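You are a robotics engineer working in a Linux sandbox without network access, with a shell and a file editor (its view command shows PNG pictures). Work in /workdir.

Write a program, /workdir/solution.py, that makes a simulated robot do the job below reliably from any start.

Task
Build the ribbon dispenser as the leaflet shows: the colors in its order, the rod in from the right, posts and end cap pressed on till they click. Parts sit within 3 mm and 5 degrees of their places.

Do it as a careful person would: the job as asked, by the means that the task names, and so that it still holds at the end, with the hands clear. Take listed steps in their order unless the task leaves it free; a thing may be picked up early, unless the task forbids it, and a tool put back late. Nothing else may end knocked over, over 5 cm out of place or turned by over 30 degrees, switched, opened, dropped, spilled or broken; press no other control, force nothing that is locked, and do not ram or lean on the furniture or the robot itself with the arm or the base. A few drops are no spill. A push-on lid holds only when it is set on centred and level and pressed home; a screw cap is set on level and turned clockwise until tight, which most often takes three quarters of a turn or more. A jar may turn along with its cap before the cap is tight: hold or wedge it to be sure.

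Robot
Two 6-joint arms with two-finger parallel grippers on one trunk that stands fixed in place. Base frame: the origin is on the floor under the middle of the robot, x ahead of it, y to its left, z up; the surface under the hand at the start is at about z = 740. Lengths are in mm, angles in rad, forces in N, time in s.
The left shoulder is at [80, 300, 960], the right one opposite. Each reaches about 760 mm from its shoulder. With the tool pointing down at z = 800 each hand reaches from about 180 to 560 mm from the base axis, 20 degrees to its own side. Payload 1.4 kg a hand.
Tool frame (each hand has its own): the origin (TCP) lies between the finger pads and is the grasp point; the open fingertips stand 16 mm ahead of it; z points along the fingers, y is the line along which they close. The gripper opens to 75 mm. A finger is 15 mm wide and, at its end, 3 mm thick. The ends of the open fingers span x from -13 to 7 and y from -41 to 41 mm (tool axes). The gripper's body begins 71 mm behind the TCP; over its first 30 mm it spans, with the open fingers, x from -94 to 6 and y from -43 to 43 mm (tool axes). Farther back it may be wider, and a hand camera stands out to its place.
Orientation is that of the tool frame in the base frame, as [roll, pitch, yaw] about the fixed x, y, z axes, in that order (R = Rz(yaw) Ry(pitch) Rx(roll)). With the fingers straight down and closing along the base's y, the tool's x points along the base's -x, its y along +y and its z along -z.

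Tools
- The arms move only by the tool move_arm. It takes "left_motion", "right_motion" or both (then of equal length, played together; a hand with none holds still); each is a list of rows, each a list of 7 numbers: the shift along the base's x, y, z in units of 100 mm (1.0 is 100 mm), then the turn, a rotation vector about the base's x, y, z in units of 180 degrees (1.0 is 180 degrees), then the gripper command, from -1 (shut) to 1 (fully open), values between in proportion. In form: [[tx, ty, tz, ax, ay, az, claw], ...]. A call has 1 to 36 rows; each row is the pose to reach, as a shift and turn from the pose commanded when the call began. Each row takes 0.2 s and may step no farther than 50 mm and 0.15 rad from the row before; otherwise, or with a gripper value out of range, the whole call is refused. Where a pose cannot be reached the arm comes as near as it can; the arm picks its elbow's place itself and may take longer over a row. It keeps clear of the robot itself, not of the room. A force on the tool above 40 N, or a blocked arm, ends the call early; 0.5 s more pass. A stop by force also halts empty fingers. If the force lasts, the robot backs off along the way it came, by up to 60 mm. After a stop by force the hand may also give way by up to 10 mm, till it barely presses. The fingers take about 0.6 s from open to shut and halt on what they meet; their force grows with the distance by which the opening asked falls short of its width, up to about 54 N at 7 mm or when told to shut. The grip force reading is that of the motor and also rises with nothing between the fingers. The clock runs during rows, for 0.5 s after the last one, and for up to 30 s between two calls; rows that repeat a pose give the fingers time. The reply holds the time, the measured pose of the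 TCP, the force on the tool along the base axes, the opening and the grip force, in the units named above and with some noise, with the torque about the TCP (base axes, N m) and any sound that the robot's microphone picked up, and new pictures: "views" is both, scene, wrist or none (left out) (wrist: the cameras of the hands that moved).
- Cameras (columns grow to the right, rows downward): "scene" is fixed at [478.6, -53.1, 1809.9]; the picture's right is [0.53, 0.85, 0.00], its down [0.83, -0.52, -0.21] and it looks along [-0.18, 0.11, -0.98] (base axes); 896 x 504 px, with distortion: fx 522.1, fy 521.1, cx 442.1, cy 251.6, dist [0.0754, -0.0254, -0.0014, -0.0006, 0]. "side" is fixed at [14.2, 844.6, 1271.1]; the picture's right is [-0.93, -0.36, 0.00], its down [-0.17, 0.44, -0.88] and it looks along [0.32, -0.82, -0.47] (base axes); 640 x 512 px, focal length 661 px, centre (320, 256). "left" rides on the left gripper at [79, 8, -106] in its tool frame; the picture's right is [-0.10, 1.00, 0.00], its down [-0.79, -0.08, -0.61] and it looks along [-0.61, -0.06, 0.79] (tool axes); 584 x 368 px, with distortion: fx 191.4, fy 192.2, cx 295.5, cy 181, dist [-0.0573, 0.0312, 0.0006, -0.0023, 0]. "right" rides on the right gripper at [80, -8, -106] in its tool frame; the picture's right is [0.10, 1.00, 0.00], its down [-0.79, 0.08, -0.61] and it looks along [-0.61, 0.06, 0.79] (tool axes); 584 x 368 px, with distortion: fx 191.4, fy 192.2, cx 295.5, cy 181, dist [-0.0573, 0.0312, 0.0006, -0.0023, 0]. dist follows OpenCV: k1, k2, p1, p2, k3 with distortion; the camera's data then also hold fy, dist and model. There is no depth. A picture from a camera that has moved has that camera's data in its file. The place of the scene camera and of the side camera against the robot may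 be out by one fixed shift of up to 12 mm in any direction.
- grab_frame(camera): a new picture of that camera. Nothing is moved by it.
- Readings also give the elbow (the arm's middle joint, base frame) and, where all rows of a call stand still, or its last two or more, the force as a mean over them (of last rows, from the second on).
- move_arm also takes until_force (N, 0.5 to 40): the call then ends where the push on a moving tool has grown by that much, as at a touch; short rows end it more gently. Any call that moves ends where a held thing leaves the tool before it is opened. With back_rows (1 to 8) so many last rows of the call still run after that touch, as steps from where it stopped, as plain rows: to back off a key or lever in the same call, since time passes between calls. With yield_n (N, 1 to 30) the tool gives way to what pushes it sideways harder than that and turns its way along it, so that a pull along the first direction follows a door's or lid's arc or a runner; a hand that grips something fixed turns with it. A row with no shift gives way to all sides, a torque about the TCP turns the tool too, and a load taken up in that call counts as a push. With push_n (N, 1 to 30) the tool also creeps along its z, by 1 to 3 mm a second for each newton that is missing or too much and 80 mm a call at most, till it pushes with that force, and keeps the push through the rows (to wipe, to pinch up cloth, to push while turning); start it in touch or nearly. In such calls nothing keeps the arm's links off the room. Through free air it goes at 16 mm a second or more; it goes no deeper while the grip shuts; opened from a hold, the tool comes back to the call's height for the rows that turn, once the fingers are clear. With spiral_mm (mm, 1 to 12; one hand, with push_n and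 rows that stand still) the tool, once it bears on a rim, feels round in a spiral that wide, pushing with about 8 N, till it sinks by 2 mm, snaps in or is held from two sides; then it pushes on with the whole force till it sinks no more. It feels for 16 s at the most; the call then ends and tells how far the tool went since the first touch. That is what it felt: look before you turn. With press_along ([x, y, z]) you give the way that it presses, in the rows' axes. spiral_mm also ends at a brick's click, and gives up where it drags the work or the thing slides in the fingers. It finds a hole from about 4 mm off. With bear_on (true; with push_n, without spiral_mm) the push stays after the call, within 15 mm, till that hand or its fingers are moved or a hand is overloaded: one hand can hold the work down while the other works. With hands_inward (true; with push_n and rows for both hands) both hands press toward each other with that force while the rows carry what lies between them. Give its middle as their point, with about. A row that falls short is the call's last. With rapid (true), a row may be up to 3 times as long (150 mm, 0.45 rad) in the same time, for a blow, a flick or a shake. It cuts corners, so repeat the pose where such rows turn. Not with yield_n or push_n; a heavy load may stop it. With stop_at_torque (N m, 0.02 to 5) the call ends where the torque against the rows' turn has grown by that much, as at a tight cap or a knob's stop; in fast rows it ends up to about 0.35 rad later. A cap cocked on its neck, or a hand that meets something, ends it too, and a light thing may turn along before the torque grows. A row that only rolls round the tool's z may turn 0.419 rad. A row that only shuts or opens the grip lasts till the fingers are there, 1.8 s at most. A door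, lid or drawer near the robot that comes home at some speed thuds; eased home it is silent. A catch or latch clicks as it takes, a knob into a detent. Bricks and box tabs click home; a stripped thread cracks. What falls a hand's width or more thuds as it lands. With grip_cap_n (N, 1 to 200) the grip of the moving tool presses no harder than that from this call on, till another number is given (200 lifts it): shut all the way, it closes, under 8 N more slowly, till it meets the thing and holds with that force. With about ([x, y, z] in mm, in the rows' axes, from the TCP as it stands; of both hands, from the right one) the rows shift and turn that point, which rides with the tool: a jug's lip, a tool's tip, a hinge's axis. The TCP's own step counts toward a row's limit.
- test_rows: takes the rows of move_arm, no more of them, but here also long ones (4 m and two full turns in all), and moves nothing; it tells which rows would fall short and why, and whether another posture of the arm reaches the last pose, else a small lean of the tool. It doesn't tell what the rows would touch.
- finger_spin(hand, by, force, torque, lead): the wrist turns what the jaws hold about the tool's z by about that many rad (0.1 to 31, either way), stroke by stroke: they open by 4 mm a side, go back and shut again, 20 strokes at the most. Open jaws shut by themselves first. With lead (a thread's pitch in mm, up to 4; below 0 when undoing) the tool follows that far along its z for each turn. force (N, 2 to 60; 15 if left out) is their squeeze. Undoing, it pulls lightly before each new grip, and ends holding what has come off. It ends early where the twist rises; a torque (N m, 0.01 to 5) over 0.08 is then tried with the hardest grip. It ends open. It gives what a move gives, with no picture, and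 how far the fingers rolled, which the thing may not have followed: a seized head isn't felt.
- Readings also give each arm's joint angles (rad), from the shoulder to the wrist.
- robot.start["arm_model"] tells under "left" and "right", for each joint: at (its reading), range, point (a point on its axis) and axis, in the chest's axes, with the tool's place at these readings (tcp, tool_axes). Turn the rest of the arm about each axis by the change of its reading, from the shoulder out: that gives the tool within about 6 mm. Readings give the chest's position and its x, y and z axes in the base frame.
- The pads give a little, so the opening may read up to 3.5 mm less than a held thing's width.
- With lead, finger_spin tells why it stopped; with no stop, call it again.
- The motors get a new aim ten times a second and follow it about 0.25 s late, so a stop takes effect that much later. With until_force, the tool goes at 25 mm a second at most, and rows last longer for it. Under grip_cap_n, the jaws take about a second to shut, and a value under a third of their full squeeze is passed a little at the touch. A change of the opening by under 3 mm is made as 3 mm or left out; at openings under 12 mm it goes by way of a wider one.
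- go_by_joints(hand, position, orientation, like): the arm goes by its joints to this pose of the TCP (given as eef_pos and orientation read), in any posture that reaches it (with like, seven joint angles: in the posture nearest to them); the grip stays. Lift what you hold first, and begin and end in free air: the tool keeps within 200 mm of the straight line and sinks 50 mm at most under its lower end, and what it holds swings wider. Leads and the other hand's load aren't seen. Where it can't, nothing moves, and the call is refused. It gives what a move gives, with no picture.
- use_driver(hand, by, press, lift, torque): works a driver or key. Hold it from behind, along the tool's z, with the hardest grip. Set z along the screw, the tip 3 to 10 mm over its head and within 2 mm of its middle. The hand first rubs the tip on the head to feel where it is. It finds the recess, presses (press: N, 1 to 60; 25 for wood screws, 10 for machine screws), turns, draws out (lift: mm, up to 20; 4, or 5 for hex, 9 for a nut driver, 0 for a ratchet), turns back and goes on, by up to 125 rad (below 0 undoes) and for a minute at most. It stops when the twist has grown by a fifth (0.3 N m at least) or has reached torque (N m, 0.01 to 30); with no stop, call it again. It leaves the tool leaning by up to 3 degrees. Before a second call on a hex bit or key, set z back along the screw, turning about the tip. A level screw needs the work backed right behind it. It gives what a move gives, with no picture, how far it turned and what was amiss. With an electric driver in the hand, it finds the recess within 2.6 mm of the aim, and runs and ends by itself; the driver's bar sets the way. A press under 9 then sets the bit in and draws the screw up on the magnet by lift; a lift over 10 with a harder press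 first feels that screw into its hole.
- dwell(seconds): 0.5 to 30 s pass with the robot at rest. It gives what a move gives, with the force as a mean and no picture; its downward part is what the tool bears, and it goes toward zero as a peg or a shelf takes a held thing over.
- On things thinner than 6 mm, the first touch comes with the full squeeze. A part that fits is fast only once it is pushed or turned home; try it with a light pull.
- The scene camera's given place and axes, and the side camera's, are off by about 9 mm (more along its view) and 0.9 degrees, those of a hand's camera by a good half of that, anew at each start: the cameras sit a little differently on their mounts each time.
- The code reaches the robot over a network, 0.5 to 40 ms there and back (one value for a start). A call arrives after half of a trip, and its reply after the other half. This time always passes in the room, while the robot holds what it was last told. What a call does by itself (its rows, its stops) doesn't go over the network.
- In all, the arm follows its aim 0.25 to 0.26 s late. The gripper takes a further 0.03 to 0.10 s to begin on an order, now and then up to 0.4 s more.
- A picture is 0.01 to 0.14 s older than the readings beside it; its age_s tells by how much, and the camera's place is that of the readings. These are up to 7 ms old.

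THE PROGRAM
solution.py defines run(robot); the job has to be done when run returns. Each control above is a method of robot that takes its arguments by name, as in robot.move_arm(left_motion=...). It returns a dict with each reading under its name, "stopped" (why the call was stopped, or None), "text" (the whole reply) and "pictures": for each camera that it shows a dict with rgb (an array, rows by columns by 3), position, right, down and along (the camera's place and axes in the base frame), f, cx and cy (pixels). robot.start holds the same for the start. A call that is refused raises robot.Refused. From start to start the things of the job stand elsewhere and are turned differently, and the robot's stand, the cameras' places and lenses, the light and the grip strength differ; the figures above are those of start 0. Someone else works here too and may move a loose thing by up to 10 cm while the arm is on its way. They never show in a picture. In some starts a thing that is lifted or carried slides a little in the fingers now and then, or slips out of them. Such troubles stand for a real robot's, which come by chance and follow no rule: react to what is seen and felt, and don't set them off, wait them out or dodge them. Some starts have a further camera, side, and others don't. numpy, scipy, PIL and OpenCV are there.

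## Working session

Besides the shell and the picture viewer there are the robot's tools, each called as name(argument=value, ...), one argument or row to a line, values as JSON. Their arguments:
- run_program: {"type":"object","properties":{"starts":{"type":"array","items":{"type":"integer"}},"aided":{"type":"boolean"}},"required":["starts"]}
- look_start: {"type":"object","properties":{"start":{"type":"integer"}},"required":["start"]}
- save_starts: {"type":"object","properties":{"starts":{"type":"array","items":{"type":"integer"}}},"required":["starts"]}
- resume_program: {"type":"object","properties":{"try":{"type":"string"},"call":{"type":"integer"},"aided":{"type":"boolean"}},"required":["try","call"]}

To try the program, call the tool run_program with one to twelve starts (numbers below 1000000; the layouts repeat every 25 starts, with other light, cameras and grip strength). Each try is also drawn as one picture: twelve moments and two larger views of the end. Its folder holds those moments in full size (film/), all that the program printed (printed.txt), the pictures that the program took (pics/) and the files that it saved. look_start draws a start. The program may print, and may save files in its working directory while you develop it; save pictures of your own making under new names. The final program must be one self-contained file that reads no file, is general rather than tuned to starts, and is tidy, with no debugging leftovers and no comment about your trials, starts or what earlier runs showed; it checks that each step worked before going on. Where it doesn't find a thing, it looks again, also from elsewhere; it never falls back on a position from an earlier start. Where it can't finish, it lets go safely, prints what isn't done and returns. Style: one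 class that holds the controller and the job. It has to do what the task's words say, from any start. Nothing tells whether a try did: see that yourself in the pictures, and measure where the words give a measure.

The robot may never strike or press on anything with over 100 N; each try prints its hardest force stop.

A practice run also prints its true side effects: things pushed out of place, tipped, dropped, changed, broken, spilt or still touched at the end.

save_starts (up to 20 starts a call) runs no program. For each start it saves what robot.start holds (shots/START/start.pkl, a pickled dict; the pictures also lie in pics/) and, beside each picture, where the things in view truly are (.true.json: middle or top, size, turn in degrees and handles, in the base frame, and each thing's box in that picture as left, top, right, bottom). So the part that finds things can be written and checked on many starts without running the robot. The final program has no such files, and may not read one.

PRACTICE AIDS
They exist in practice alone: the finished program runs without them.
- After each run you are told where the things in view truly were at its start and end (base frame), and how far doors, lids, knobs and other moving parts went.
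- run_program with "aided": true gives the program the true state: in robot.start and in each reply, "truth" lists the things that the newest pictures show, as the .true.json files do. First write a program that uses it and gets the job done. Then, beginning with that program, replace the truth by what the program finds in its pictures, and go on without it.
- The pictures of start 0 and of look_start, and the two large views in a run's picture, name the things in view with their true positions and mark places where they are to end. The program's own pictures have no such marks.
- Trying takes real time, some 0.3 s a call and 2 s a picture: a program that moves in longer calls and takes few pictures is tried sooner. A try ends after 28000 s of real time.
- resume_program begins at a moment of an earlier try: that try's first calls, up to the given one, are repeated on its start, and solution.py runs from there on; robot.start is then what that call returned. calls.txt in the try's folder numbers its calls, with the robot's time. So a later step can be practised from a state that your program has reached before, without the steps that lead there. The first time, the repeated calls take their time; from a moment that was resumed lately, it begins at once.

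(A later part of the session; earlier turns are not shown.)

```bash
cd /workdir && cat src/d_ground.py && sed -n 1,330p src/e_control.py
```

```text
# ---------------------------------------------------------------- room for the hands

TIGHT, FAIR, WIDE = 0, 1, 2


@functools.cache
def hand_points(width, opening):
    """Points on all that a hand sweeps as it closes from `opening` to `width`, and which of them are fingertip."""
    profile, points = np.array(FINGER[::-1]), []
    for z in (15.5, 12, 8, 4, 0, -5, -11, -18, -25, -32, -39, -45, -56, -70):
        x0, x1, inner, outer = (np.interp(z, profile[:, 0], column) for column in profile.T[1:])
        pitch = 5 if z > -12 else 12
        points += [grid(spaced(x0, x1, pitch), side * spaced(width / 2 + inner, opening / 2 + outer, pitch + 2), [z]) for side in (-1, 1)]
    points += [grid(spaced(-94, 6, 14), spaced(-48, 48, 14), [-62]), grid((-94, 6), spaced(-48, 48, 14), (-80, -100)),
               grid((-76, -44, -12), (-32, 0, 32), (-130, -160, -190)), grid((77, 97), (-18, 0, 18), (-127, -107)),
               grid(spaced(0, 70, 12), (-8, 8), [-112])]
    points = np.concatenate(points)
    return points, points[:, 2] > -12


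class Ground:
    """The height of everything as seen from above, on a grid of 1 mm, widened by several margins and, last, narrowed.

    A wall stands on the right, at y = `wall`. The tool frames in `shunned` have led to mishaps.
    """

    CORNER, SIZE, WIDENED = np.array([-100, -850]), (1150, 1700), (0, 2, 6, 14)
    # Per kind of margin, for the rest of a hand and for its fingertips: the map to use and the height to keep above it.
    MAP = np.array([(2, 1), (3, 2), (3, 3)])
    ABOVE = np.array([(4.0, 1.0), (10.0, 2.0), (16.0, 16.0)])

    def __init__(self, bodies, wall, shunned):
        self.wall, self.shunned = wall, shunned
        height = np.full(self.SIZE, TABLE, np.float32)
        for P in sorted((apply(body.pose, solid.points) for body in bodies for solid in body.solids), key=lambda P: P[:, 2].max()):
            hull = cv2.convexHull(np.round(8 * (P[:, :2] - self.CORNER)[:, ::-1]).astype(np.int32))
            cv2.fillConvexPoly(height, hull, float(P[:, 2].max()), shift=3)
        self.maps = np.stack([cv2.dilate(height, np.ones((2 * r + 1,) * 2)) for r in self.WIDENED] + [cv2.erode(height, np.ones((5, 5)))])

    def under(self, frames, points, maps):
        """For points that ride on each of some frames: their heights, and the ground's."""
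        P = apply_all(frames, points)
        i, j = (np.clip(P[..., k] - self.CORNER[k] + 0.5, 0, self.SIZE[k] - 1).astype(np.int32) for k in (0, 1))
        return P[..., 2], self.maps[maps, i, j]

    def clearance(self, frames, points, tips, margin):
        """How far each frame could sink with that margin kept."""
        own, ground = self.under(frames, points, self.MAP[margin, tips.astype(int)])
        return (own - ground - self.ABOVE[margin, tips.astype(int)]).min(1)

    def costs(self, arm, frames, width, opening, push=None, steep=1.5):
        """How awkward it is to come down to each of the tool frames, and to push that way; infinite where it cannot be done."""
        cost = np.full(len(frames), np.inf)
        clear = np.minimum(frames[:, 1, 3] + 40, frames[:, 1, 3] - frames[:, 1, :3] @ TOOL_FROM_WRIST) > self.wall + 160
        which = np.flatnonzero(clear & (frames[:, 2, 2] < -0.45) & (np.abs(frames[:, 2, 1]) < 0.55))
        room = np.minimum(arm.room(frames[which]), arm.room(shifted(frames[which], 45 * EZ)) + 0.03)
        which, room = which[room > 0.05], room[room > 0.05]
        if len(which):
            M, hand = frames[which], hand_points(width, opening)
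            strain = steep * (np.arccos(np.minimum(-M[:, 2, 2], 1)) / (45 * DEG)) ** 2
            if push is not None:
                strain = (np.linalg.norm(np.cross(M[:, :3, :3] @ TOOL_FROM_WRIST, push), axis=1) / (45 if push[2] else 90)) ** 2
            strain += sum(2 * np.exp(-np.sum(((M - bad) / (0.7, 0.7, 0.7, 30)) ** 2, (1, 2))) for bad in self.shunned)
            strain += 4 * np.maximum(0.5 + M[:, 2, :3] @ unit(-arm.camera.local[:3, 3]), 0)
            tight = self.clearance(M, *hand, TIGHT)
            squeeze = np.clip(-self.clearance(M, *hand, FAIR) / 4, 0, 1) + np.clip(1 - tight / 1.5, 0, 1)
            cost[which] = np.where(tight > 0, 0.12 / room + strain + 5 * M[:, 2, 1] ** 2 + squeeze, np.inf)
        return cost

    def holds(self, arm, part, poses, spare, push=None):
        """Per grip: the least cost of holding a part at all of the poses with `spare` mm of opening, and the turn that gives it."""
        cost = np.zeros((len(part.turns), len(part.grips)))
        for width in np.unique(part.widths):
            group = part.widths == width
            tools = (part.turns[:, None] @ part.grips[group]).reshape(-1, 4, 4)
            for pose in poses:
                cost[:, group] += self.costs(arm, pose @ tools, width, min(width + spare, 75), push).reshape(len(part.turns), -1) / len(poses)
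        return cost.min(0), cost.argmin(0)

    def landing(self, part, way):
        """The frame in which a part, about as it is, first touches the ground as it comes along a direction."""
        M = part.pose
        for stance in part.stances:
            up = M[:3, :3].T @ EZ
            ups = part.turns[:, :3, :3] @ stance[2, :3]
            if part.axis is not None:
                ups = np.array([(u @ part.axis) * part.axis + np.linalg.norm(np.cross(u, part.axis)) * unit(up - (up @ part.axis) * part.axis)
                                for u in ups])
            if np.max(ups @ up) > np.cos(9 * DEG):
                M = frame(M[:3, 3], turn_onto(M[:3, :3] @ ups[np.argmax(ups @ up)], EZ) @ M[:3, :3])
        frames = np.array([shifted(M, t * way) for t in np.arange(-25, 40, 0.25)])
        own, ground = self.under(frames, part.points, -1)
        return frames[np.argmax((own - ground).min(1) < 0.2)]

    def bears(self, part):
        """Whether a part could rest where it is believed to be, with its middle among the points that are borne."""
        own, ground = self.under(part.pose[None], part.points, 2)
        borne = apply(part.pose, part.points)[own[0] - ground[0] < 5, :2]
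        return len(borne) > 0 and cv2.pointPolygonTest(hull(borne), tuple(part.place[:2]), True) > -6

    def rests(self, part, frames):
        """Those of a part's frames at floor level in which it can be left on the table or a board, clear of other things; raised onto it."""
        low, high = (self.under(frames, part.points, k)[1] for k in (0, 3))
        level = (high.max(1) - low.min(1) < 1) & (low.min(1) < TABLE + BOARD_TOP + 2)
        return shifted(frames[level], low[level].max(1)[:, None] * EZ)

    def space(self, spots):
        """How far the spots are from anything that stands on the table."""
        distance = cv2.distanceTransform((self.maps[0] < TABLE + 2).astype(np.uint8), cv2.DIST_L2, 5)
        return distance[tuple((spots - self.CORNER).astype(int).T)]


# ---------------------------------------------------------------- the controller and the job

class Halt(Exception):
    """Something did not go as planned."""


class Builder:
    """Moves the arms, keeps track of the parts and builds the dispenser."""

    PASS_SPARE, PICK_SPARE, FREE_SPARE = 22, 16, 9

    def __init__(self, robot):
        self.robot, self.belief, self.random = robot, Belief(), np.random.default_rng(0)
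        self.left, self.right = self.arms = Arm("left", 1), Arm("right", -1)
        for arm in self.arms:
            self.belief.add(arm, arm.spread)
        self.hands = [body for arm in self.arms for body in [arm] + arm.fingers]
        self.read(robot.start)
        self.cameras = {name: Body(name) for name in ("scene", "side") if name in robot.start["pictures"]}
        for name, camera in self.cameras.items():
            self.belief.put(camera, Picture(robot.start["pictures"][name]).pose)
            self.belief.loosen(camera, sigma((9, 9, 13), 0.7))
        for arm in self.arms:
            mount = inv(chain(arm.side, arm.q)[0]) @ Picture(robot.start["pictures"][arm.name]).pose
            self.belief.put(arm.camera, arm.pose @ mount, arm)
            self.belief.forget(arm)
        self.trunk, self.leaflet = Body("trunk", trunk_shape()), Body("leaflet", leaflet_shape())
        self.leaflet.lost, self.order, self.edge, self.wall = True, None, None, -540.0
        self.base = base()
        self.spool_board, self.rod_board = Part("spool board", spool_board_shape()), Part("rod board", rod_board_shape())
        self.dividers, self.spools = [divider() for _ in RACK_X], {colour: spool(colour) for colour in RIBBONS}
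        self.rod, self.cap, self.bar, self.posts = rod(), cap(), bar(), [post(), post()]
        self.parts = [self.base, self.spool_board, self.rod_board, self.bar, self.rod, *self.dividers, *self.spools.values(),
                      self.cap, *self.posts]
        for part in self.parts:
            self.belief.put(part, flat((400, 0, TABLE), 0))
        self.seats, self.shunned, self.credible, self.confused = [], [], 65.0, False

    # ------------------------------------------------------------ moving

    def other(self, arm):
        return self.left if arm is self.right else self.right

    def call(self, control, **arguments):
        try:
            self.read(getattr(self.robot, control)(**arguments))
        except self.robot.Refused as refusal:
            self.reply = self.reply | {"stopped": f"{control} was refused: {refusal}"}

    def read(self, reply):
        self.reply = reply
        click = any(line.startswith("heard") and ("snap" in line or "click" in line) for line in reply.get("text", "").splitlines())
        for arm in self.arms:
            turn = Rotation.from_euler("xyz", reply[arm.name + "_orientation"]).as_matrix()
            self.belief.moved(arm, joints(arm.side, frame(reply[arm.name + "_eef_pos"], turn)))
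            arm.set_width(reply[arm.name + "_grip_width"])
            if click and arm.seat:
                arm.seat.clicked = True

    def play(self, aims):
        """Command lists of joint angles, one list for each moving arm."""
        paths = {arm: [arm.command] + list(path) for arm, path in aims.items()}
        rows = {arm: [] for arm in aims}
        for k in range(len(next(iter(aims.values())))):
            moves = [gap(chain(arm.side, path[k])[0], chain(arm.side, path[k + 1])[0]) for arm, path in paths.items()]
            cuts = int(max(1, *(np.ceil(max(np.linalg.norm(d[:3]) / 42, np.linalg.norm(d[3:]) / 0.13)) for d in moves)))
            for arm, path in paths.items():
                rows[arm] += list(np.linspace(path[k], path[k + 1], cuts + 1)[1:])
        for first in range(0, len(rows[arm]), 36):
            motions = {}
            for arm in aims:
                begin, motion = chain(arm.side, arm.command)[0], []
                for arm.command in rows[arm][first:first + 36]:
                    M = chain(arm.side, arm.command)[0]
                    turn = rotvec(M[:3, :3] @ begin[:3, :3].T)
                    motion.append(np.r_[(M - begin)[:3, 3] / 100, turn / np.pi, arm.opening / 37.5 - 1].tolist())
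                motions[arm.name + "_motion"] = motion
            self.call("move_arm", views="none", **motions)
            if self.reply["stopped"] or "out of reach" in self.reply["text"]:
                for arm in aims:
                    arm.command, arm.astray = arm.q, True
                raise Halt(self.reply["stopped"] or "a pose was out of reach")
            if any(map(self.emptied, self.arms)):
                raise Halt("a part has slipped out of the fingers")

    def emptied(self, arm):
        return arm.held and arm.width < 0.6 * arm.grasp

    def lead(self, arm, path):
        """Commands that take the readings along a path of joint angles, against the joints' friction and the arm's load."""
        last, aims = arm.q, []
        for arm.aim in path:
            arm.heading = np.clip(arm.heading + (arm.aim - last) / 0.002, -1, 1)
            aims.append(arm.aim + arm.droop + arm.friction * arm.heading + arm.yielding(arm.aim, arm.load))
            last = arm.aim
        return aims

    def follow(self, arm, path, free=True):
        """Go along a path of joint angles. In free air, learn from how far each joint rests behind its aim."""
        self.play({arm: self.lead(arm, path + path[-1:])})
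        if free:
            behind = np.clip(path[-1] - arm.q, -0.015, 0.015)
            arm.droop += 0.25 * behind
            arm.friction = np.clip(arm.friction + 0.1 * behind * arm.heading, 0.001, 0.02)

    def line(self, arm, M, pace, begin=None):
        """The joint angles along the tool's straight way to frame M, `pace` mm apart."""
        begin = arm.pose if begin is None else begin
        shift, turn = M[:3, 3] - begin[:3, 3], rotvec(M[:3, :3] @ begin[:3, :3].T)
        count = int(max(1, np.ceil(np.linalg.norm(shift) / pace), np.ceil(np.linalg.norm(turn) / 0.1)))
        return [arm.readings_for(frame(begin[:3, 3] + t * shift, rot(t * turn) @ begin[:3, :3])) for t in np.arange(1, count + 1) / count]

    def glide(self, arm, M, pace=12.0, free=True):
        self.follow(arm, self.line(arm, M, pace), free)

    def home_in(self, arm, M, within, lowest=-np.inf):
        """Correct a small miss of frame M until it is `within` bounds along the room's axes, and not lower than `lowest`."""
        for tries in range(4):
            miss = arm.place - M[:3, 3]
            if np.all(np.abs(miss) < within) and miss[2] > lowest:
                return True
            if tries == 3 or np.linalg.norm(miss) > 5:
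                return False
            self.glide(arm, shifted(M, -0.3 * tries * miss), 4, False)

    def relax(self, *arms):
        """Stop pressing on whatever the hands touch."""
        for arm in arms:
            arm.aim, arm.heading, arm.load = arm.q, np.zeros(6), np.zeros(6)
        self.play({arm: np.linspace(arm.command, arm.q + arm.droop, 4)[1:] for arm in arms})

    def push(self, forces):
        """Let hands, each where it was last sent, push with the given forces."""
        aims = {}
        for arm, force in forces.items():
            change = arm.yielding(arm.aim, np.r_[force, 0, 0, 0] - arm.load)
            arm.load, aims[arm] = np.r_[force, 0, 0, 0], [arm.command + t * change for t in (0.25, 0.5, 0.75, 1, 1)]
        self.play(aims)

    def jump(self, arm, q):
        """Go to joint angles by the robot's own way, after which the command is known exactly."""
        M = chain(arm.side, q)[0]
        turn = Rotation.from_matrix(M[:3, :3]).as_euler("xyz")
        self.call("go_by_joints", hand=arm.name, position=M[:3, 3].tolist(), orientation=turn.tolist())
        if self.reply["stopped"]:
            arm.command, arm.astray = arm.q, True
            raise Halt(self.reply["stopped"])
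        arm.command, arm.astray = q, False

    def grip(self, arm, opening):
        arm.opening = float(np.clip(opening, 0, 75))
        self.play({arm: [arm.command] * 2})

    def ground(self, *without):
        """The ground that the hands keep clear of; a fallen part that is not yet located may be anywhere near its last place."""
        doubts = [Body("doubt", [box((-110, 110), (-110, 110), (0, 75), "unknown")], flat((*part.place[:2], TABLE), 0))
                  for part in self.parts if part.stray and not part.sure and part not in without]
        return Ground([body for body in self.things() if body not in without and body.parent not in self.arms] + doubts, self.wall, self.shunned)

    def headroom(self, arm, frames, ground):
        """How far the hand and what it holds are above a safe height, at each of some tool frames."""
        points = hand_points(round(min(arm.width, arm.opening)), round(max(arm.width, arm.opening)))[0]
        if arm.held:
            points = np.r_[points, apply(arm.held.local, arm.held.points)]
        return ground.clearance(np.array(frames), points, np.zeros(len(points), bool), WIDE)

    def above(self, arm, M, ground):
        return shifted(M, EZ * max(0, -self.headroom(arm, [M], ground)[0]))

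    def distance(self, arm, path, others=None):
        """The least distance between an arm along a path and the other arm, as it stands or along `others`."""
        other = self.other(arm)
        own = np.concatenate([arm.balls(q) for q in path])
        rest = np.concatenate([other.balls(q) for q in others or [other.q]])
        return np.min(np.linalg.norm(own[:, None, :3] - rest[:, :3], axis=2) - own[:, 3:] - rest[:, 3])

    def route(self, arm, M, ground):
        """The joint angles on the way up, across and down to a safe height over frame M."""
        hover = self.above(arm, M, ground)
        ends = [self.above(arm, arm.pose, ground), hover]
        for _ in range(12):
            a, b = (arm.readings_for(end) for end in ends)
            lack = -self.headroom(arm, [arm.tool(q) for q in np.linspace(a, b, 2 + int(np.abs(b - a).max() / 0.06))], ground).min()
            if lack < 3:
                break
            level = min(end[2, 3] for end in ends) + lack
            ends = [shifted(end, EZ * max(0, level - end[2, 3])) for end in ends]
        steps = int(np.ceil(max(np.abs(b - a).max() / 0.12, np.abs(b - a)[:3].max() / 0.075)))
        return self.line(arm, ends[0], 25) + list(np.linspace(a, b, steps + 1)[1:]) + self.line(arm, hover, 20, ends[1])

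    def travel(self, arm, M, opening=None):
        """Go to a safe height over frame M. The other arm makes way if it has to."""
        if opening is not None:
            self.rise(arm)
            arm.opening = float(min(opening, 75))
        path = self.route(arm, M, self.ground())
        if self.distance(arm, path + [arm.readings_for(M)]) < 30 and not self.other(arm).held:
            self.park(self.other(arm))
        self.follow(arm, path)

    def rise(self, arm):
        M = self.above(arm, arm.pose, self.ground())
        if M[2, 3] > arm.place[2] + 5:
            self.glide(arm, M, 9, False)

    def parking(self, arm):
        swing, radius = (55 * DEG, 250) if arm is self.left else (-30 * DEG, 205)
        return frame(arm.shoulder[:3, 3] + rot(EZ * swing) @ (radius, 0, 10), hand_axes(swing))

    def park(self, arm):
        M = self.parking(arm)
        if np.linalg.norm(arm.place - M[:3, 3]) > 30:
            ground = self.ground()
            back = shifted(self.above(arm, arm.pose, ground), (0, 30 * arm.side, 40))
            path = self.line(arm, self.above(arm, arm.pose, ground), 25) + [arm.readings_for(back)]
            self.follow(arm, path + list(np.linspace(path[-1], arm.readings_for(M), 8)[1:]))

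    # ------------------------------------------------------------ looking

    def things(self):
        return [body for body in [self.trunk, self.leaflet] + self.parts if not any(link.lost for link in body.line())]

    def on_bench(self, points, margin=0):
        """Which points are over the bench, with a margin to the boards' near corner."""
        return (points[..., 0] > self.edge + margin) & (np.abs(points[..., 1] - self.wall - BENCH_HALF) < BENCH_HALF - 100 - margin)

    def scene(self, picture, *also):
        """All that is known to be in the room of a picture; `also` counts as known, with what rides on it."""
        things = self.things()
        things += [part for part in self.parts if part not in things and (part in also or part.parent in also and not part.lost)]
        return things + picture.hands

    def shoot(self, camera):
        picture = Picture(self.robot.grab_frame(camera=camera.name)["pictures"][camera.name], camera, self.hands)
        arm = camera.parent
        if arm and arm.views < 6 and not arm.held:
            arm.views += 1
            self.belief.see(picture, arm.fingers, self.scene(picture))
        return picture

    def merit(self, picture, part, share, count):
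        """How much of a picture speaks for a part where it is believed to be, given the share of its edges that was found."""
        return count * (2 * share - 1) + colour_gain(picture, part, [body for body in self.scene(picture) if body is not part])

    def suppose(self, pictures, part, M, ground):
        """Try a guess at a part's frame against some pictures, and give its merit. With only one, the part has to lie on the ground."""
        group = [part] + [body for body in self.parts if body.parent is part and not body.lost]

        def fit(M, shift, turn, pictures, limit):
            self.belief.put(part, M)
            self.belief.loosen(part, part.play(shift, turn))
            return [self.belief.see(picture, group, self.scene(picture, part), limit=limit if picture is pictures[0] else 5 * limit)
                    for picture in pictures]

        spread = ((6, 6, 0.1), (0.03, 0.03, 4), pictures[:1], 8.0) if part.level else ((4, 4, 2), 10 if part.stray else (3, 3, 12), pictures[:1], 4.5)
        if fit(M, *spread)[0][0] < 0.5:
            return 0.0
        if part.level:
            fits = fit(flat((*part.place[:2], TABLE), yaw_of(part.pose)), (40, 40, 0.1), (0.03, 0.03, 5), pictures, 4.5)
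        elif len(pictures) == 1:
            fits = fit(ground.landing(part, unit(part.place - pictures[0].camera.place)), (15, 15, 0.5), (1.5, 1.5, 8), pictures, 4.5)
        else:
            fit(part.pose, 12, 12, pictures, 6.0)
            fits = fit(part.pose, 2, 3, pictures, 4.5)
        perched = part.lost and not part.stray and apply(part.pose, part.points)[:, 2].min() > TABLE + 2 * BOARD_TOP
        afloat = part.stray and not (self.on_bench(part.place, -60) and ground.bears(part))
        if perched or afloat or max(share for share, _ in fits) < 0.55:
            return 0.0
        return sum(self.merit(picture, part, *found) for picture, found in zip(pictures, fits))

    def find(self, pictures, part, beat=4.0, within=np.inf):
        """Search pictures for a part, `within` so many mm of where it was, with more than a given merit. Gives whether it was found."""
        taken = part.refuted + [body.place for body in self.things() if body.name == part.name and body is not part]
        was, ground, before, best, pose = part.pose, self.ground(part), self.belief.copy(), None, None

        def trials():
            for k, picture in enumerate(pictures):
                frames = guesses(picture, part, [body for body in self.scene(picture) if part not in body.line()])
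                frames = [M for M in frames if np.linalg.norm((M - was)[:2, 3]) < within][:80 if part.stray else 40]
                yield from ((k, M) for M in [was][:len(pictures) - 1] + frames)
            if best and part.stray:
                yield from itertools.product(range(len(pictures)), [pose @ turn for turn in part.mimics])

        for k, M in trials():
            merit = self.suppose(pictures[k:] + pictures[:k], part, M, ground)
            if merit > beat and all(np.linalg.norm(part.place - place) > 12 for place in taken):
                beat, best, pose, camera = merit, self.belief.copy(), part.pose, pictures[k].camera
                seen = inv(camera.pose) @ pose
            self.belief.restore(before)
        if best:
            if not part.level or part.lost or not self.belief.fuse(part, camera, seen):
                self.confused |= part.sure and part in (self.spool_board, self.rod_board)
                self.belief.restore(best)
            part.lost, part.sure = False, len(pictures) > 1 or not part.stray and np.linalg.norm(part.place - camera.place) < 370
        return best is not None

    def check(self, picture, part):
        """Whether a picture bears out where a part is. One that fails is unsure, and lost if it fails again.

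        Gloss can hide edges from one side, so a part is trusted once it was borne out from elsewhere, or found to sit in its seat.
        """
        scene = self.scene(picture)
        if part.parent in self.arms:
            if part is not self.rod or picture.camera.parent is not part.parent:
                for size in (1, 3):
                    slack = part.play((4, 0.3 / size, 4), (0.5 / size, 8, 0.5 / size), part.parent.pose) * size
                    if self.belief.confirm(picture, part, scene, slack, 0.7)[0] >= 0.5:
                        break
            return True
        share, count = self.belief.confirm(picture, part, scene, self.slack(part))
        if part.sure and (share >= 0.42 or count < 3 * FEW_EDGES) or self.seated(part):
            return True
        if part.sure and not part.level:
            part.sure, part.doubted = np.linalg.norm(part.place - part.doubted) < 3, part.place
            return part.sure
        merit = self.merit(picture, part, share, count)
        fits = share >= 0.5 and (merit > 0 or part.parent is self.base)
        part.stray |= not fits and not part.level
        if self.find([picture], part, (1.12 if part.level else 1.3) * max(merit, 0) + 4, 30 if fits and not part.level else np.inf):
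            return part.sure
        part.lost = not fits and count > 3 * FEW_EDGES and not part.sure
        part.sure = fits or part.sure and share >= 0.25
        return part.sure

    def seated(self, part):
        return any(part is seat.part for seat in self.seats)

    def study(self, picture, focus=()):
```

```bash
cd /workdir && sed -n 331,600p src/e_control.py
```

```text
        """Fit everything to a picture, what shows largest first, and check the parts in `focus`. Gives those of them that fail."""
        missed = []
        for part in sorted(self.parts, key=lambda part: (not part.level, not part.sure, -picture.extent(part))):
            if part in focus and not part.lost:
                missed += [] if self.check(picture, part) else [part]
            elif part in self.things() and all(link.sure for link in part.line() if link in self.parts) and not (part is self.rod and part.parent in self.arms):
                scene = self.scene(picture)
                share, count = self.belief.see(picture, [part], scene, 0.65)
                if part.level and share < 0.3 and count > 60 and self.belief.confirm(picture, part, scene, self.slack(part))[0] < 0.5:
                    self.find([picture], part, 20)
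        self.confused |= any(arm.oddness() > self.credible for arm in self.arms)
        return missed

    def slack(self, part):
        return part.play((7, 7, 0.05), (0.01, 0.01, 3)) if part.level else part.play((5, 5, 2), (4, 4, 8))

    def look(self, arm, *focus):
        for part in self.study(self.shoot(arm.camera), focus):
            raise Halt(f"the {part.name} is not where it was")

    def vantage(self, arm, points, far, subject=None, shun=(), partner=None):
        """The cost and the frame of the best place from which a hand's camera sees some points on a subject, so `far` away.

        It would rather not look along the directions in `shun`, and keeps clear of the other arm on its path `partner`.
        """
        target, other, ground = np.mean(points, 0), self.other(arm), self.ground()
        *turns, slant, aside = self.random.uniform((-180, -50, -20, 8, -35), (180, 0, 20, 36, 35), (4000, 5)).T * DEG
        distance, frames = self.random.uniform(*far, len(slant)), np.tile(np.eye(4), (len(slant), 1, 1))
        frames[:, :3, :3] = Rotation.from_euler("ZYX", np.transpose(turns)).as_matrix() @ TOOL_DOWN
        sight = (frames[:, :3, :3] @ unit(np.c_[-np.tan(slant), np.tan(aside), np.ones_like(slant)])[..., None])[..., 0]
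        frames[:, :3, 3] = target - frames[:, :3, :3] @ arm.camera.local[:3, 3] - distance[:, None] * sight
        cost = ground.costs(arm, frames, 75, 75, steep=0.2) + np.abs(joints(arm.side, frames) - arm.q).max(1) / 2
        cost += distance / 120 + 2 * aside ** 2 + 4 * (slant - 0.4) ** 2 + sum(3 * (sight @ way) ** 2 for way in shun)
        good = np.flatnonzero(np.isfinite(cost))
        good = good[ground.clearance(frames[good], *hand_points(75, 75), WIDE) > 0]
        scene = [body for body in self.things() + self.hands if subject not in body.line()]
        best, here, looks, apart = (np.inf, None), (arm.local, arm.width), 0, min(30, self.distance(arm, [arm.q]) - 5)
        for k in good[np.argsort(cost[good])][:400]:
            if cost[k] >= best[0] or looks > 60:
                break
            if partner and self.distance(arm, [arm.readings_for(frames[k])], partner) < 30:
                continue
            if other.held and self.distance(arm, self.route(arm, frames[k], ground)) < apart:
                continue
            arm.local, looks = frames[k], looks + 1
            arm.set_width(75)
            sights, seen = points - arm.camera.place, apply(inv(arm.camera.pose), points)
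            outside = np.any(np.abs(seen[:, :2]) > seen[:, 2:] * HAND_FIELD, 1)
            hidden = np.mean(outside | (cast(scene, arm.camera.place, unit(sights))[0] < np.linalg.norm(sights, axis=1) - 8))
            best = min(best, (cost[k] + 5 * hidden, frames[k]), key=lambda option: option[0])
            arm.local = here[0]
            arm.set_width(here[1])
        return best

    def view(self, point, arms=None, far=(170, 260), subject=None, shun=(EX / 2, EY / 2), size=12):
        """Take the camera of a free hand to where it sees all within `size` of a point well. Gives a picture from there, or None."""
        points = point + grid((-size, 0, size), (-size, 0, size), [6])
        options = [(*self.vantage(arm, points, far, subject, shun), arm) for arm in arms or self.arms if not arm.held]
        _, M, arm = min(options, key=lambda option: option[0], default=(0, None, None))
        if M is not None:
            self.travel(arm, M, 75)
            return self.shoot(arm.camera)

    def pictures(self, near=None):
        """Pictures from one place after another, for as long as something is being searched."""
        spots = [None] + [np.array([x, y, TABLE]) for x in (400, 580) for y in (0, 300, -250)] + [None]
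        for spot in spots if near is None else [near] + spots:
            if spot is None:
                for arm in self.arms:
                    self.park(arm)
                for camera in self.cameras.values():
                    picture = self.shoot(camera)
                    self.study(picture)
                    yield picture
            elif picture := self.view(spot, far=(280, 350), shun=(EX, EY), size=120):
                self.study(picture)
                yield picture

    def pinpoint(self, part):
        """Look at a part that may lie anyhow from three sides, and fit it to all of the pictures."""
        pictures, sights = [], []
        for _ in range(3):
            if picture := self.view(part.place, subject=part, shun=sights):
                self.study(picture)
                pictures.append(picture.freeze())
                sights.append(unit(part.place - picture.camera.place))
        part.lost = not self.find(pictures, part, 12, 90)
        part.refuted += [part.place] * part.lost
        self.belief.loosen(part, part.play(1, 0.5))

    def locate(self, part):
        """Make sure of where a part is, searching for it if it is lost."""
        search, part.refuted = self.pictures(np.r_[part.place[:2], TABLE + 10]), []
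        for _ in range(10):
            if part.lost and not any(self.find([picture], part) for picture in search):
                break
            if part.stray and not part.sure:
                self.pinpoint(part)
            elif not part.sure and (picture := self.view(part.place, subject=part)):
                self.study(picture, [part])
            if part.sure or self.seated(part):
                return
        raise Halt(f"the {part.name} is nowhere to be seen")

    def stock(self, board, parts, places):
        """Expect parts at their places on a board."""
        for part, place in zip(parts, places):
            self.belief.put(part, board.pose @ frame(place), board)
            self.belief.loosen(part, part.play(0.5, 0.4))
            part.lost, part.sure = False, True

    def survey(self):
        """Find the boards, the base and the leaflet, and read the colours."""
        self.stock(self.spool_board, self.dividers, [(x, RACK_Y, BOARD_TOP + DIVIDER_HALF[2]) for x in RACK_X])
        self.stock(self.rod_board, (self.rod, self.bar, self.cap), (ROD_REST, BAR_REST, CAP_REST))
        drawn = np.array([[on_sheet(u + du, v + dv) for u, v in bay for du, dv in grid((-3, 0, 3), (-5, 0, 5))] for bay in SHEET_SPOOLS])
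        nested = np.array([grid((x - 6, x, x + 6), (NEST_Y - 8, NEST_Y, NEST_Y + 8), [NEST_Z + 20]) for x in NEST_X])
        nests = None
        for picture in self.pictures():
            if not self.order:
                M, match = find_leaflet(picture)
                if match > 0.55:
                    self.belief.put(self.leaflet, M, None if picture.camera.parent else picture.camera)
                    self.leaflet.lost = False
                    self.order = ribbon_order(picture, self.scene(picture), apply(M, drawn))
            for part in self.parts[2::-1]:
                if part.lost:
                    self.find([picture], part)
            if not self.spool_board.lost and not nests:
                nests = ribbon_order(picture, self.scene(picture), apply(self.spool_board.pose, nested))
                self.stock(self.spool_board, [self.spools[colour] for colour in nests or ()], [(x, NEST_Y, NEST_Z) for x in NEST_X])
            if self.order and not any(part.lost for part in self.parts[:3]):
                break
        else:
            raise Halt("the leaflet, the base and the two boards were not all found")
        for part in self.parts:
            if part.lost:
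                self.find([picture], part)
        self.calibrate()

    def calibrate(self):
        """Let each hand's camera see a board and the base. Where the cameras have come to disagree, what they told is forgotten first."""
        if self.confused:
            self.credible, self.confused = 1.3 * self.credible, False
            for arm in self.arms:
                self.belief.forget(arm)
            for part in self.parts:
                if part.parent is None:
                    self.belief.loosen(part, 1.5 * self.slack(part))
                    part.sure = False
        for arm, part in ((self.right, self.rod_board), (self.right, self.base), (self.left, self.spool_board), (self.left, self.base)):
            if picture := self.view(part.place + 20 * EZ, [arm], (260, 325), part, (1.5 * EX, 1.5 * EY), 100):
                self.study(picture, [part])
        self.edge = min(apply(board.pose, board.points)[:, 0].min() for board in self.parts[1:3])
        self.wall = (self.spool_board.place + self.rod_board.place)[1] / 2 - BENCH_HALF

    # ------------------------------------------------------------ handling

    def reach(self, arm, part, hold, width, spare):
        """Bring the open fingers round a part; `hold` is the tool's frame in the part's. Gives the frame aimed at."""
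        planned, ground = part.pose, self.ground(part)
        while spare > self.FREE_SPARE and ground.clearance((planned @ hold)[None], *hand_points(width, min(width + spare, 75)), TIGHT)[0] <= 0:
            spare -= 1
        self.shunned.append(planned @ hold)
        self.travel(arm, planned @ hold, width + spare)
        for _ in range(3):
            expected = inv(arm.pose) @ part.pose
            self.look(arm, part)
            moved = gap(planned, part.nearest(part.pose, planned))
            if np.linalg.norm(moved[:3]) > 15 or np.linalg.norm(moved[3:]) > 0.2:
                raise Halt(f"the {part.name} lies otherwise than was thought")
            M = part.nearest(part.pose, planned) @ hold
            hover = shifted(M, EZ * (arm.place[2] - M[2, 3]))
            if np.linalg.norm(gap(expected, inv(arm.pose) @ part.pose)[:3]) < 5:
                break
            self.glide(arm, hover)
        lowest = min(self.ground(part).clearance(M[None], *hand_points(width, min(width + spare, 75)), TIGHT)[0] + 0.3, 2)
        for _ in range(3):
            near = shifted(M, 8 * EZ)
            self.follow(arm, self.line(arm, hover, 12) + self.line(arm, near, 12, hover) + self.line(arm, M, 4, near), False)
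            if self.home_in(arm, M, (2.5, 2.5, 1.6), -max(lowest, 0.3)):
                return M
            hover = shifted(M, 14 * EZ)
        self.rise(arm)
        part.sure = self.seated(part)
        raise Halt(f"the hand does not get to the {part.name}")

    def clasp(self, arm, part, M, hold, width):
        """Close a hand that was sent to frame M on a part. Gives whether the fingers have the part's width between them."""
        self.grip(arm, 0)
        if held := width - 4.5 < arm.width < width + 2.5:
            off = gap(arm.pose, M) * (1, 0, 1, 0, 1, 0)
            self.belief.put(part, arm.pose @ nudge(off) @ inv(hold), arm)
            self.belief.loosen(part, part.play((1, 0.3, 1), (0.5, 1.5, 0.5), arm.pose))
            arm.held, arm.grasp, arm.mishaps = part, arm.width, 0
            self.shunned.pop()
        return held

    def take(self, arm, part, hold, width, spare=PICK_SPARE):
        """Take a part from where it rests."""
        M, opening = self.reach(arm, part, hold, width, spare), arm.opening
        if not self.clasp(arm, part, M, hold, width):
            self.let_go(arm, opening - arm.width)
            part.sure, part.stray = False, not part.level and part.parent is not self.base
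            raise Halt(f"the fingers did not close on the {part.name}")

    def meeting(self, giver, part, hold, width, seat):
        """Where a hand that has a part in the grip `hold` can pass it to the other hand, in a grip that suits its seat.

        Gives the cost, the part's frame there, the other hand's frame in the part's, and the width that it holds.
        """
        taker, ground, best = self.other(giver), self.ground(part), (np.inf, None, None, None)
        fit = ground.holds(taker, part, self.course(seat), self.FREE_SPARE, self.thrust(seat))[0] + part.demerits
        fingers, options = hand_points(width, min(width + self.PICK_SPARE, 75)), []
        taken = cKDTree(apply(hold, fingers[0]))
        for j in np.flatnonzero(np.isfinite(fit) & (taker.name in seat.arms)):
            points = hand_points(part.widths[j], min(part.widths[j] + self.PASS_SPARE, 75))[0]
            for grip in part.turns[::1 if part.axis is None else 3] @ part.grips[j]:
                if (apart := taken.query(apply(grip, points), distance_upper_bound=20)[0].min()) > 9:
                    options.append((fit[j] + max(20 - apart, 0) / 5, grip, part.widths[j]))
        for first, grip, grasp in sorted(options, key=lambda option: option[0])[:16]:
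            near = np.tile(np.eye(4), (600, 1, 1))
            near[:, :3, :3] = Rotation.from_euler("ZYX", self.random.normal((0, 0, 0), (75, 25, 18), (600, 3)) * DEG).as_matrix() @ TOOL_DOWN
            near[:, :3, 3] = self.random.uniform((250, -130, 860), (450, 130, 980), (600, 3))
            given = near @ inv(grip) @ hold
            room = np.minimum(giver.room(given), giver.room(given @ STAND_OFF))
            cost = first + sum(ground.costs(taker, frames, 75, 75, steep=0.5) for frames in (near, near @ STAND_OFF)) / 2
            cost += np.where((room > 0.1) & (ground.clearance(given, *fingers, WIDE) > 10), 0.2 / room + given[:, 2, 2] + 1, np.inf)
            for k in np.argsort(cost)[:6]:
                if cost[k] < best[0]:
                    q, way_in = giver.readings_for(given[k]), self.route(taker, near[k] @ STAND_OFF, ground)
                    if self.distance(taker, way_in, [q]) > 12:
                        best = (cost[k], near[k] @ inv(grip), grip, grasp)
        return best

    def hand_over(self, giver, seat):
        """Pass the held part to the other hand, in a grip that suits its seat. Gives whether there was a way to."""
        part, taker = giver.held, self.other(giver)
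        self.park(taker)
        self.look(giver, part)
        _, M, hold, width = self.meeting(giver, part, inv(part.local), round(giver.width), seat)
        if M is None:
            return False
        self.shunned.append(M @ hold)
        self.travel(giver, M @ inv(part.local))
        self.belief.loosen(giver, sigma(2, 1))
        self.look(giver, part)
        self.travel(taker, part.pose @ hold @ STAND_OFF, width + self.PASS_SPARE)
        for back in (25, 0):
            picture = self.shoot(taker.camera)
            self.belief.see(picture, giver.fingers, self.scene(picture))
            self.study(picture, [part])
            M = part.pose @ hold
            self.glide(taker, M @ frame((0, 0, -back)), 6, back > 0)
        opening = taker.opening
        if self.home_in(taker, M, 2.5) and self.clasp(taker, part, M, hold, width):
            self.belief.loosen(part, part.play((2, 0, 2), (0, 2, 0), taker.pose))
            giver.held, part.stray, opening = None, True, giver.width + self.PICK_SPARE
        empty = taker if giver.held else giver
        self.grip(empty, opening)
        self.glide(empty, empty.pose @ STAND_OFF, 5, False)
        self.look(empty, part)
        self.park(empty)
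        self.confused = False
        if giver.held:
            raise Halt(f"the other hand did not get hold of the {part.name}")
        return True

    def settle(self, part, seat):
        """Expect a part in its seat."""
```

```bash
cd /workdir && sed -n 601,832p src/e_control.py
```

```text
        self.belief.put(part, part.nearest(self.base.pose @ seat.local, part.pose), self.base)
        self.belief.loosen(part, part.play(*seat.rattle, self.base.pose @ seat.local))

    def let_go(self, arm, spare, pose=None, seat=None):
        """Open the fingers by `spare` and rise from the part, which is left at about `pose`, or in a seat."""
        part, opening, arm.held, arm.seat = arm.held, arm.width + spare, None, None
        if part:
            part.stray = False
        if seat and seat.drop:
            self.grip(arm, arm.width + 3.5)
        if seat:
            self.settle(part, seat)
        elif part:
            self.belief.put(part, part.pose if pose is None else pose)
            self.belief.loosen(part, part.play((3, 3, 0.05), (0.01, 0.01, 2)) if part is self.base else part.play((3, 3, 0.3), (1, 1, 5)))
        self.grip(arm, opening)
        if arm.load.any():
            self.relax(arm)
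        self.rise(arm)

    def carry(self, arm, planned, goal):
        """The tool's frame that puts the held part at `goal`, as near to the frame `planned` as the part's symmetry allows."""
        part = arm.held
        return part.nearest(goal, planned @ part.local) @ inv(part.local)

    def set_down(self, arm, M, rest, topples=False):
        """Leave the held part in the frame `rest`, with the tool at about M. There it stays, unless it `topples`."""
        part = arm.held
        self.travel(arm, M)
        self.look(arm, part)
        floor = apply(rest, part.points)[:, 2].min()
        M = shifted(M, EZ * (floor - apply(M @ part.local, part.points)[:, 2].min()))
        near = shifted(M, 4 * EZ)
        self.follow(arm, self.line(arm, near, 10) + self.line(arm, shifted(M, -1.5 * EZ), 2, near), False)
        lying = part.nearest(rest, part.pose)
        self.let_go(arm, self.PICK_SPARE, frame(np.r_[part.place[:2], lying[2, 3]], lying[:3, :3]))
        part.sure, part.stray = False, topples
        if not topples:
            self.look(arm, part)

    def put_aside(self, arm):
        """Leave the held part in an open place: in one of its stances or, if need be, at a slant from which it topples into one."""
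        part = arm.held
        self.rise(arm)
        rests = self.rests(part, part.steady)
        if topple := np.isinf(self.delivery(arm, rests[:, None], self.PICK_SPARE)[0]):
            slants = [frame(R=TOOL_DOWN) @ turned(EX, side) @ turned(EY, lean) @ part.local for side in (-25, 25) for lean in (-30, 0, 30)]
            rests = self.rests(part, [part.grounded(frame(R=M[:3, :3])) for M in slants], 60)
        cost, k, M = self.delivery(arm, rests[:, None], self.PICK_SPARE)
        if np.isinf(cost):
            raise Halt(f"there is no room to put the {part.name} down")
        self.set_down(arm, M, rests[k], topple)

    def delivery(self, arm, courses, spare, push=None):
        """Of some courses of frames for the held part, the one that the hand follows best: its cost, its number and the tool's last frame."""
        if not len(courses):
            return np.inf, None, None
        part, ground, width = arm.held, self.ground(), round(arm.width)
        tools = np.array(courses)[:, :, None] @ part.turns @ inv(part.local)
        cost = ground.costs(arm, tools.reshape(-1, 4, 4), width, min(width + spare, 75), push).reshape(tools.shape[:3]).mean(1)
        k, turn = np.unravel_index(cost.argmin(), cost.shape)
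        return cost.min(), k, tools[k, -1, turn]

    def rests(self, part, stances, room=0):
        """Some frames in which a part can be left for a while, with so much `room`, away from the base and from the rod's way in."""
        ground = self.ground(part)
        spots = np.c_[self.random.triangular(0, 80, 360, 900) + self.edge, self.random.normal((part.place + self.base.place)[1] / 2, 180, 900)]
        spots = spots[np.abs(spots[:, 1]) < 600]
        frames = np.array([flat((*spot, 0), self.random.uniform(0, 2 * np.pi)) @ stance for spot in spots for stance in stances])
        points = apply_all(frames, part.points)
        x, y = np.abs(apply(inv(self.base.pose), points)[..., :2] - (0, SLOT_Y)).transpose(2, 0, 1)
        free = self.on_bench(points) & ((y > 45) | self.seated(self.cap)) & ((x > BASE_HALF[0] + 25) | (y > BASE_HALF[1] + SLOT_Y + 20))
        return ground.rests(part, frames[free.all(1) & (ground.space(frames[:, :2, 3]) >= room) & (frames[:, 0, 3] >= self.edge + room)])[:160]

    def course(self, seat):
        """The frames that a part passes with the hand on it, from before its first gate to where it is let go."""
        return [self.base.pose @ seat.before(left) for left in ([seat.drop] if seat.way[2] else np.linspace(seat.gates[0] + 25, 0, 3))]

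    def thrust(self, seat):
        """The direction in which a part is pressed into its seat, if it is."""
        return self.base.pose[:3, :3] @ seat.way if seat.clicks else None

    def plan(self, part, seat):
        """The next move that brings a part to its seat, by as few and as easy regrips as can be.

        Gives the hand, its frame in the part's, the width held, the tool's frame at the end, and where the part rests then, if it does.
        The tool's frame is None if the part is to be passed to the other hand.
        """
        ground, course = self.ground(part), self.course(seat)

        def table(poses, spare, push=None):
            return (np.array(column) for column in zip(*(ground.holds(arm, part, poses, spare, push) for arm in self.arms)))

        engaged = self.engaged(part, seat)
        (wide, wide_turn), (take, take_turn) = table([part.pose], self.PICK_SPARE), table([part.pose], self.FREE_SPARE)
        take_turn = np.where(wide < take + 2, wide_turn, take_turn)
        take = np.minimum(wide, take + 2) + part.demerits + self.random.uniform(0, 0.1, take.shape)
        fit, fit_turn = table(course[-1:] if engaged else course, self.FREE_SPARE, self.thrust(seat))
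        fit[[arm.name not in seat.arms for arm in self.arms]] = np.inf
        a, j = np.unravel_index(np.argmin(take + fit), take.shape)
        best, end, rest = (take + fit)[a, j], course[-1] @ part.turns[fit_turn[a, j]] @ part.grips[j], None
        rests = self.rests(part, part.steady) if best > 6.5 and not engaged else ()
        if len(rests):
            cost, turn = (np.array(column) for column in zip(*(table([pose], self.PICK_SPARE) for pose in rests)))
            askew = cost[:, :, None] + part.askew
            detour = sum(np.linalg.norm(rests[:, :3, 3] - end[:3, 3], axis=1) for end in (part.pose, course[-1])) / 400
            leave = askew.min(3) + (np.where(np.abs(rests[:, 2, 2]) > 0.9, 2.3, 3.8) + detour)[:, None, None]
            again = cost + part.demerits
            onward = (again + fit).min((1, 2))
            hops = np.array([(row + leave).min((1, 2)) for row in again])
            for _ in range(2):
                onward = np.minimum(onward, (hops + onward).min(1))
            total = take + leave + onward[:, None, None]
            if total.min() < best:
                k, a, j = np.unravel_index(total.argmin(), total.shape)
                i = askew[k, a, j].argmin()
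                best, end, rest = total.min(), rests[k] @ part.turns[turn[k, a, i]] @ part.grips[i], rests[k]
        if np.isinf(best):
            (a, j), end = np.unravel_index(take.argmin(), take.shape), None
        if np.isinf(best) or part.stray and rest is not None:
            for b, i in zip(*np.unravel_index(np.argsort(take, None)[:12], take.shape)):
                if take[b, i] + 5 < best:
                    hold = part.turns[take_turn[b, i]] @ part.grips[i]
                    if (cost := take[b, i] + self.meeting(self.arms[b], part, hold, part.widths[i], seat)[0]) < best:
                        a, j, best, end, rest = b, i, cost, None, None
        if np.isinf(take[a, j]):
            raise Halt(f"no hand can take the {part.name}")
        return self.arms[a], part.turns[take_turn[a, j]] @ part.grips[j], part.widths[j], end, rest

    def prepare(self, part, seat):
        """Put a part where a hand can take it in a grip that suits its seat. Gives the plan for that last move."""
        for _ in range(6):
            self.locate(part)
            arm, hold, width, end, rest = self.plan(part, seat)
            if rest is None:
                return arm, hold, width, end
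            self.take(arm, part, hold, width)
            self.rise(arm)
            self.set_down(arm, end, rest)
        raise Halt(f"the {part.name} would not lie as it was put down")

    def watch(self, arm, seat, path):
        """Post the other hand where its camera sees the held part from the side, at the mouth of a seat, while `arm` goes along a path.

        Gives that hand, or None.
        """
        other, part = self.other(arm), arm.held
        if other.held:
            return None
        ahead = (part.points @ part.pose[:3, :3].T) @ self.base.pose[:3, :3] @ seat.way
        points = apply(part.pose, part.points[ahead > max(ahead.max() - 60, 0.3 * ahead.max())])
        M = self.vantage(other, points, (140, 330), part, arm.pose[:3, ::2].T, path)[1]
        if M is not None:
            self.travel(other, M, 75)
            return other

    def offset(self, part, seat):
        """How far a part's leading end is from home along the seat's way, and how far off that line (base axes)."""
        home = self.base.pose @ seat.before(0)
        tip = seat.way * np.max(part.points @ seat.way)
        off = apply(inv(home), apply(part.pose @ inv(part.nearest(home, part.pose)) @ home, tip)) - tip
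        return -off @ seat.way, off - seat.way * (off @ seat.way)

    def engaged(self, part, seat):
        """Whether a part is on its way into a seat, past the first gate."""
        left, aside = self.offset(part, seat)
        return -5 < left < seat.gates[0] - 3 and np.linalg.norm(aside) < 6 and self.misfit(part, seat)[1] < 12

    def misfit(self, part, seat):
        """How far a part is from a seat, in mm and degrees."""
        off = gap(part.nearest(self.base.pose @ seat.local, part.pose), part.pose)
        return np.linalg.norm(off[:3]), np.linalg.norm(off[3:]) / DEG

    def insert(self, arm, seat, planned):
        """Lead the held part through the gates of its seat, trying again a little to the side wherever it bears on a rim.

        If there is a doubt about how it is held, the other hand's camera watches it at the first gate.
        """
        part, arm.seat, eyes = arm.held, seat, [arm]
        doubtful, watched, hold = part is self.rod or part.stray, False, part.local

        def aim(left, aside=0):
            return self.carry(arm, planned, self.base.pose @ seat.before(left, aside))

        def look():
            self.belief.loosen(self.base, self.base.play((0.5, 0.5, 0), (0, 0, 0.2)))
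            self.belief.loosen(part, part.play((1, 0.1, 1), (0.3, 1, 0.3), arm.pose))
            for eye in eyes:
                self.look(eye, self.base, part)
            slid = gap(hold, part.nearest(part.local, hold))
            if np.linalg.norm(slid[:3]) > 15 or np.linalg.norm(slid[3:]) > 8 * DEG:
                part.stray = True
                raise Halt(f"the {part.name} has slid in the fingers")

        for gate in [gate for gate in seat.gates if gate < self.offset(part, seat)[0] + 3]:
            first, drift, halt = gate == seat.gates[0], np.zeros(3), gate + seat.halt
            for attempt in range(12):
                aside = rot(seat.way * attempt * 2.4) @ np.roll(seat.way, 1) * seat.search * np.sqrt(max(attempt - 2, 0))
                if first and doubtful and not watched:
                    self.glide(arm, aim(halt + 12), 8, False)
                    watcher = self.watch(arm, seat, [arm.readings_for(aim(left)) for left in (halt + 15, gate - 10)])
                    eyes, watched = [arm] + [watcher] * bool(watcher), True
                    look()
                    halt = gate + seat.halt
                if attempt or first:
                    self.glide(arm, aim(halt, aside), 5, not attempt and not watched)
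                    if first and attempt in (0, 1, 2, 4, 8):
                        look()
                    for _ in range(2):
                        if np.linalg.norm(self.offset(part, seat)[1] - aside) > 1.2:
                            self.glide(arm, aim(halt - 1, aside), 4, False)
                before, past = aim(halt - 2, aside - drift), aim(max(gate - seat.probe - attempt / 2, seat.drop), aside - drift)
                self.follow(arm, self.line(arm, before, 8) + self.line(arm, past, 2.5, before), False)
                left, off = self.offset(part, seat)
                bearing = -self.base.pose[:3, :3] @ seat.way @ self.reply[arm.name + "_contact_force"]
                if seat.clicked or left < gate - seat.probe + (2.5 if bearing > 1.5 else 4.5):
                    break
                if left > gate + 10 and (watched or not first):
                    raise Halt(f"the {part.name} is caught on its way in")
                drift, halt = np.clip(drift + 0.5 * (off - aside), -3, 3), max(gate, left) + seat.halt
                doubtful |= attempt > 0 or left > gate + 3
            else:
                raise Halt(f"the {part.name} does not find its way in")
            if len(eyes) > 1:
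                self.park(eyes.pop())
        self.glide(arm, aim(seat.drop or -1.5), 5, False)
        if seat.drop:
            self.home_in(arm, aim(seat.drop), (1.5, 0.8, 3))
        elif not seat.clicks and self.offset(part, seat)[0] > (2 + 0.025 * np.abs(part.points).max() if seat.way[2] else 7):
            part.stray = True
            raise Halt(f"the {part.name} jams short of its seat")
```

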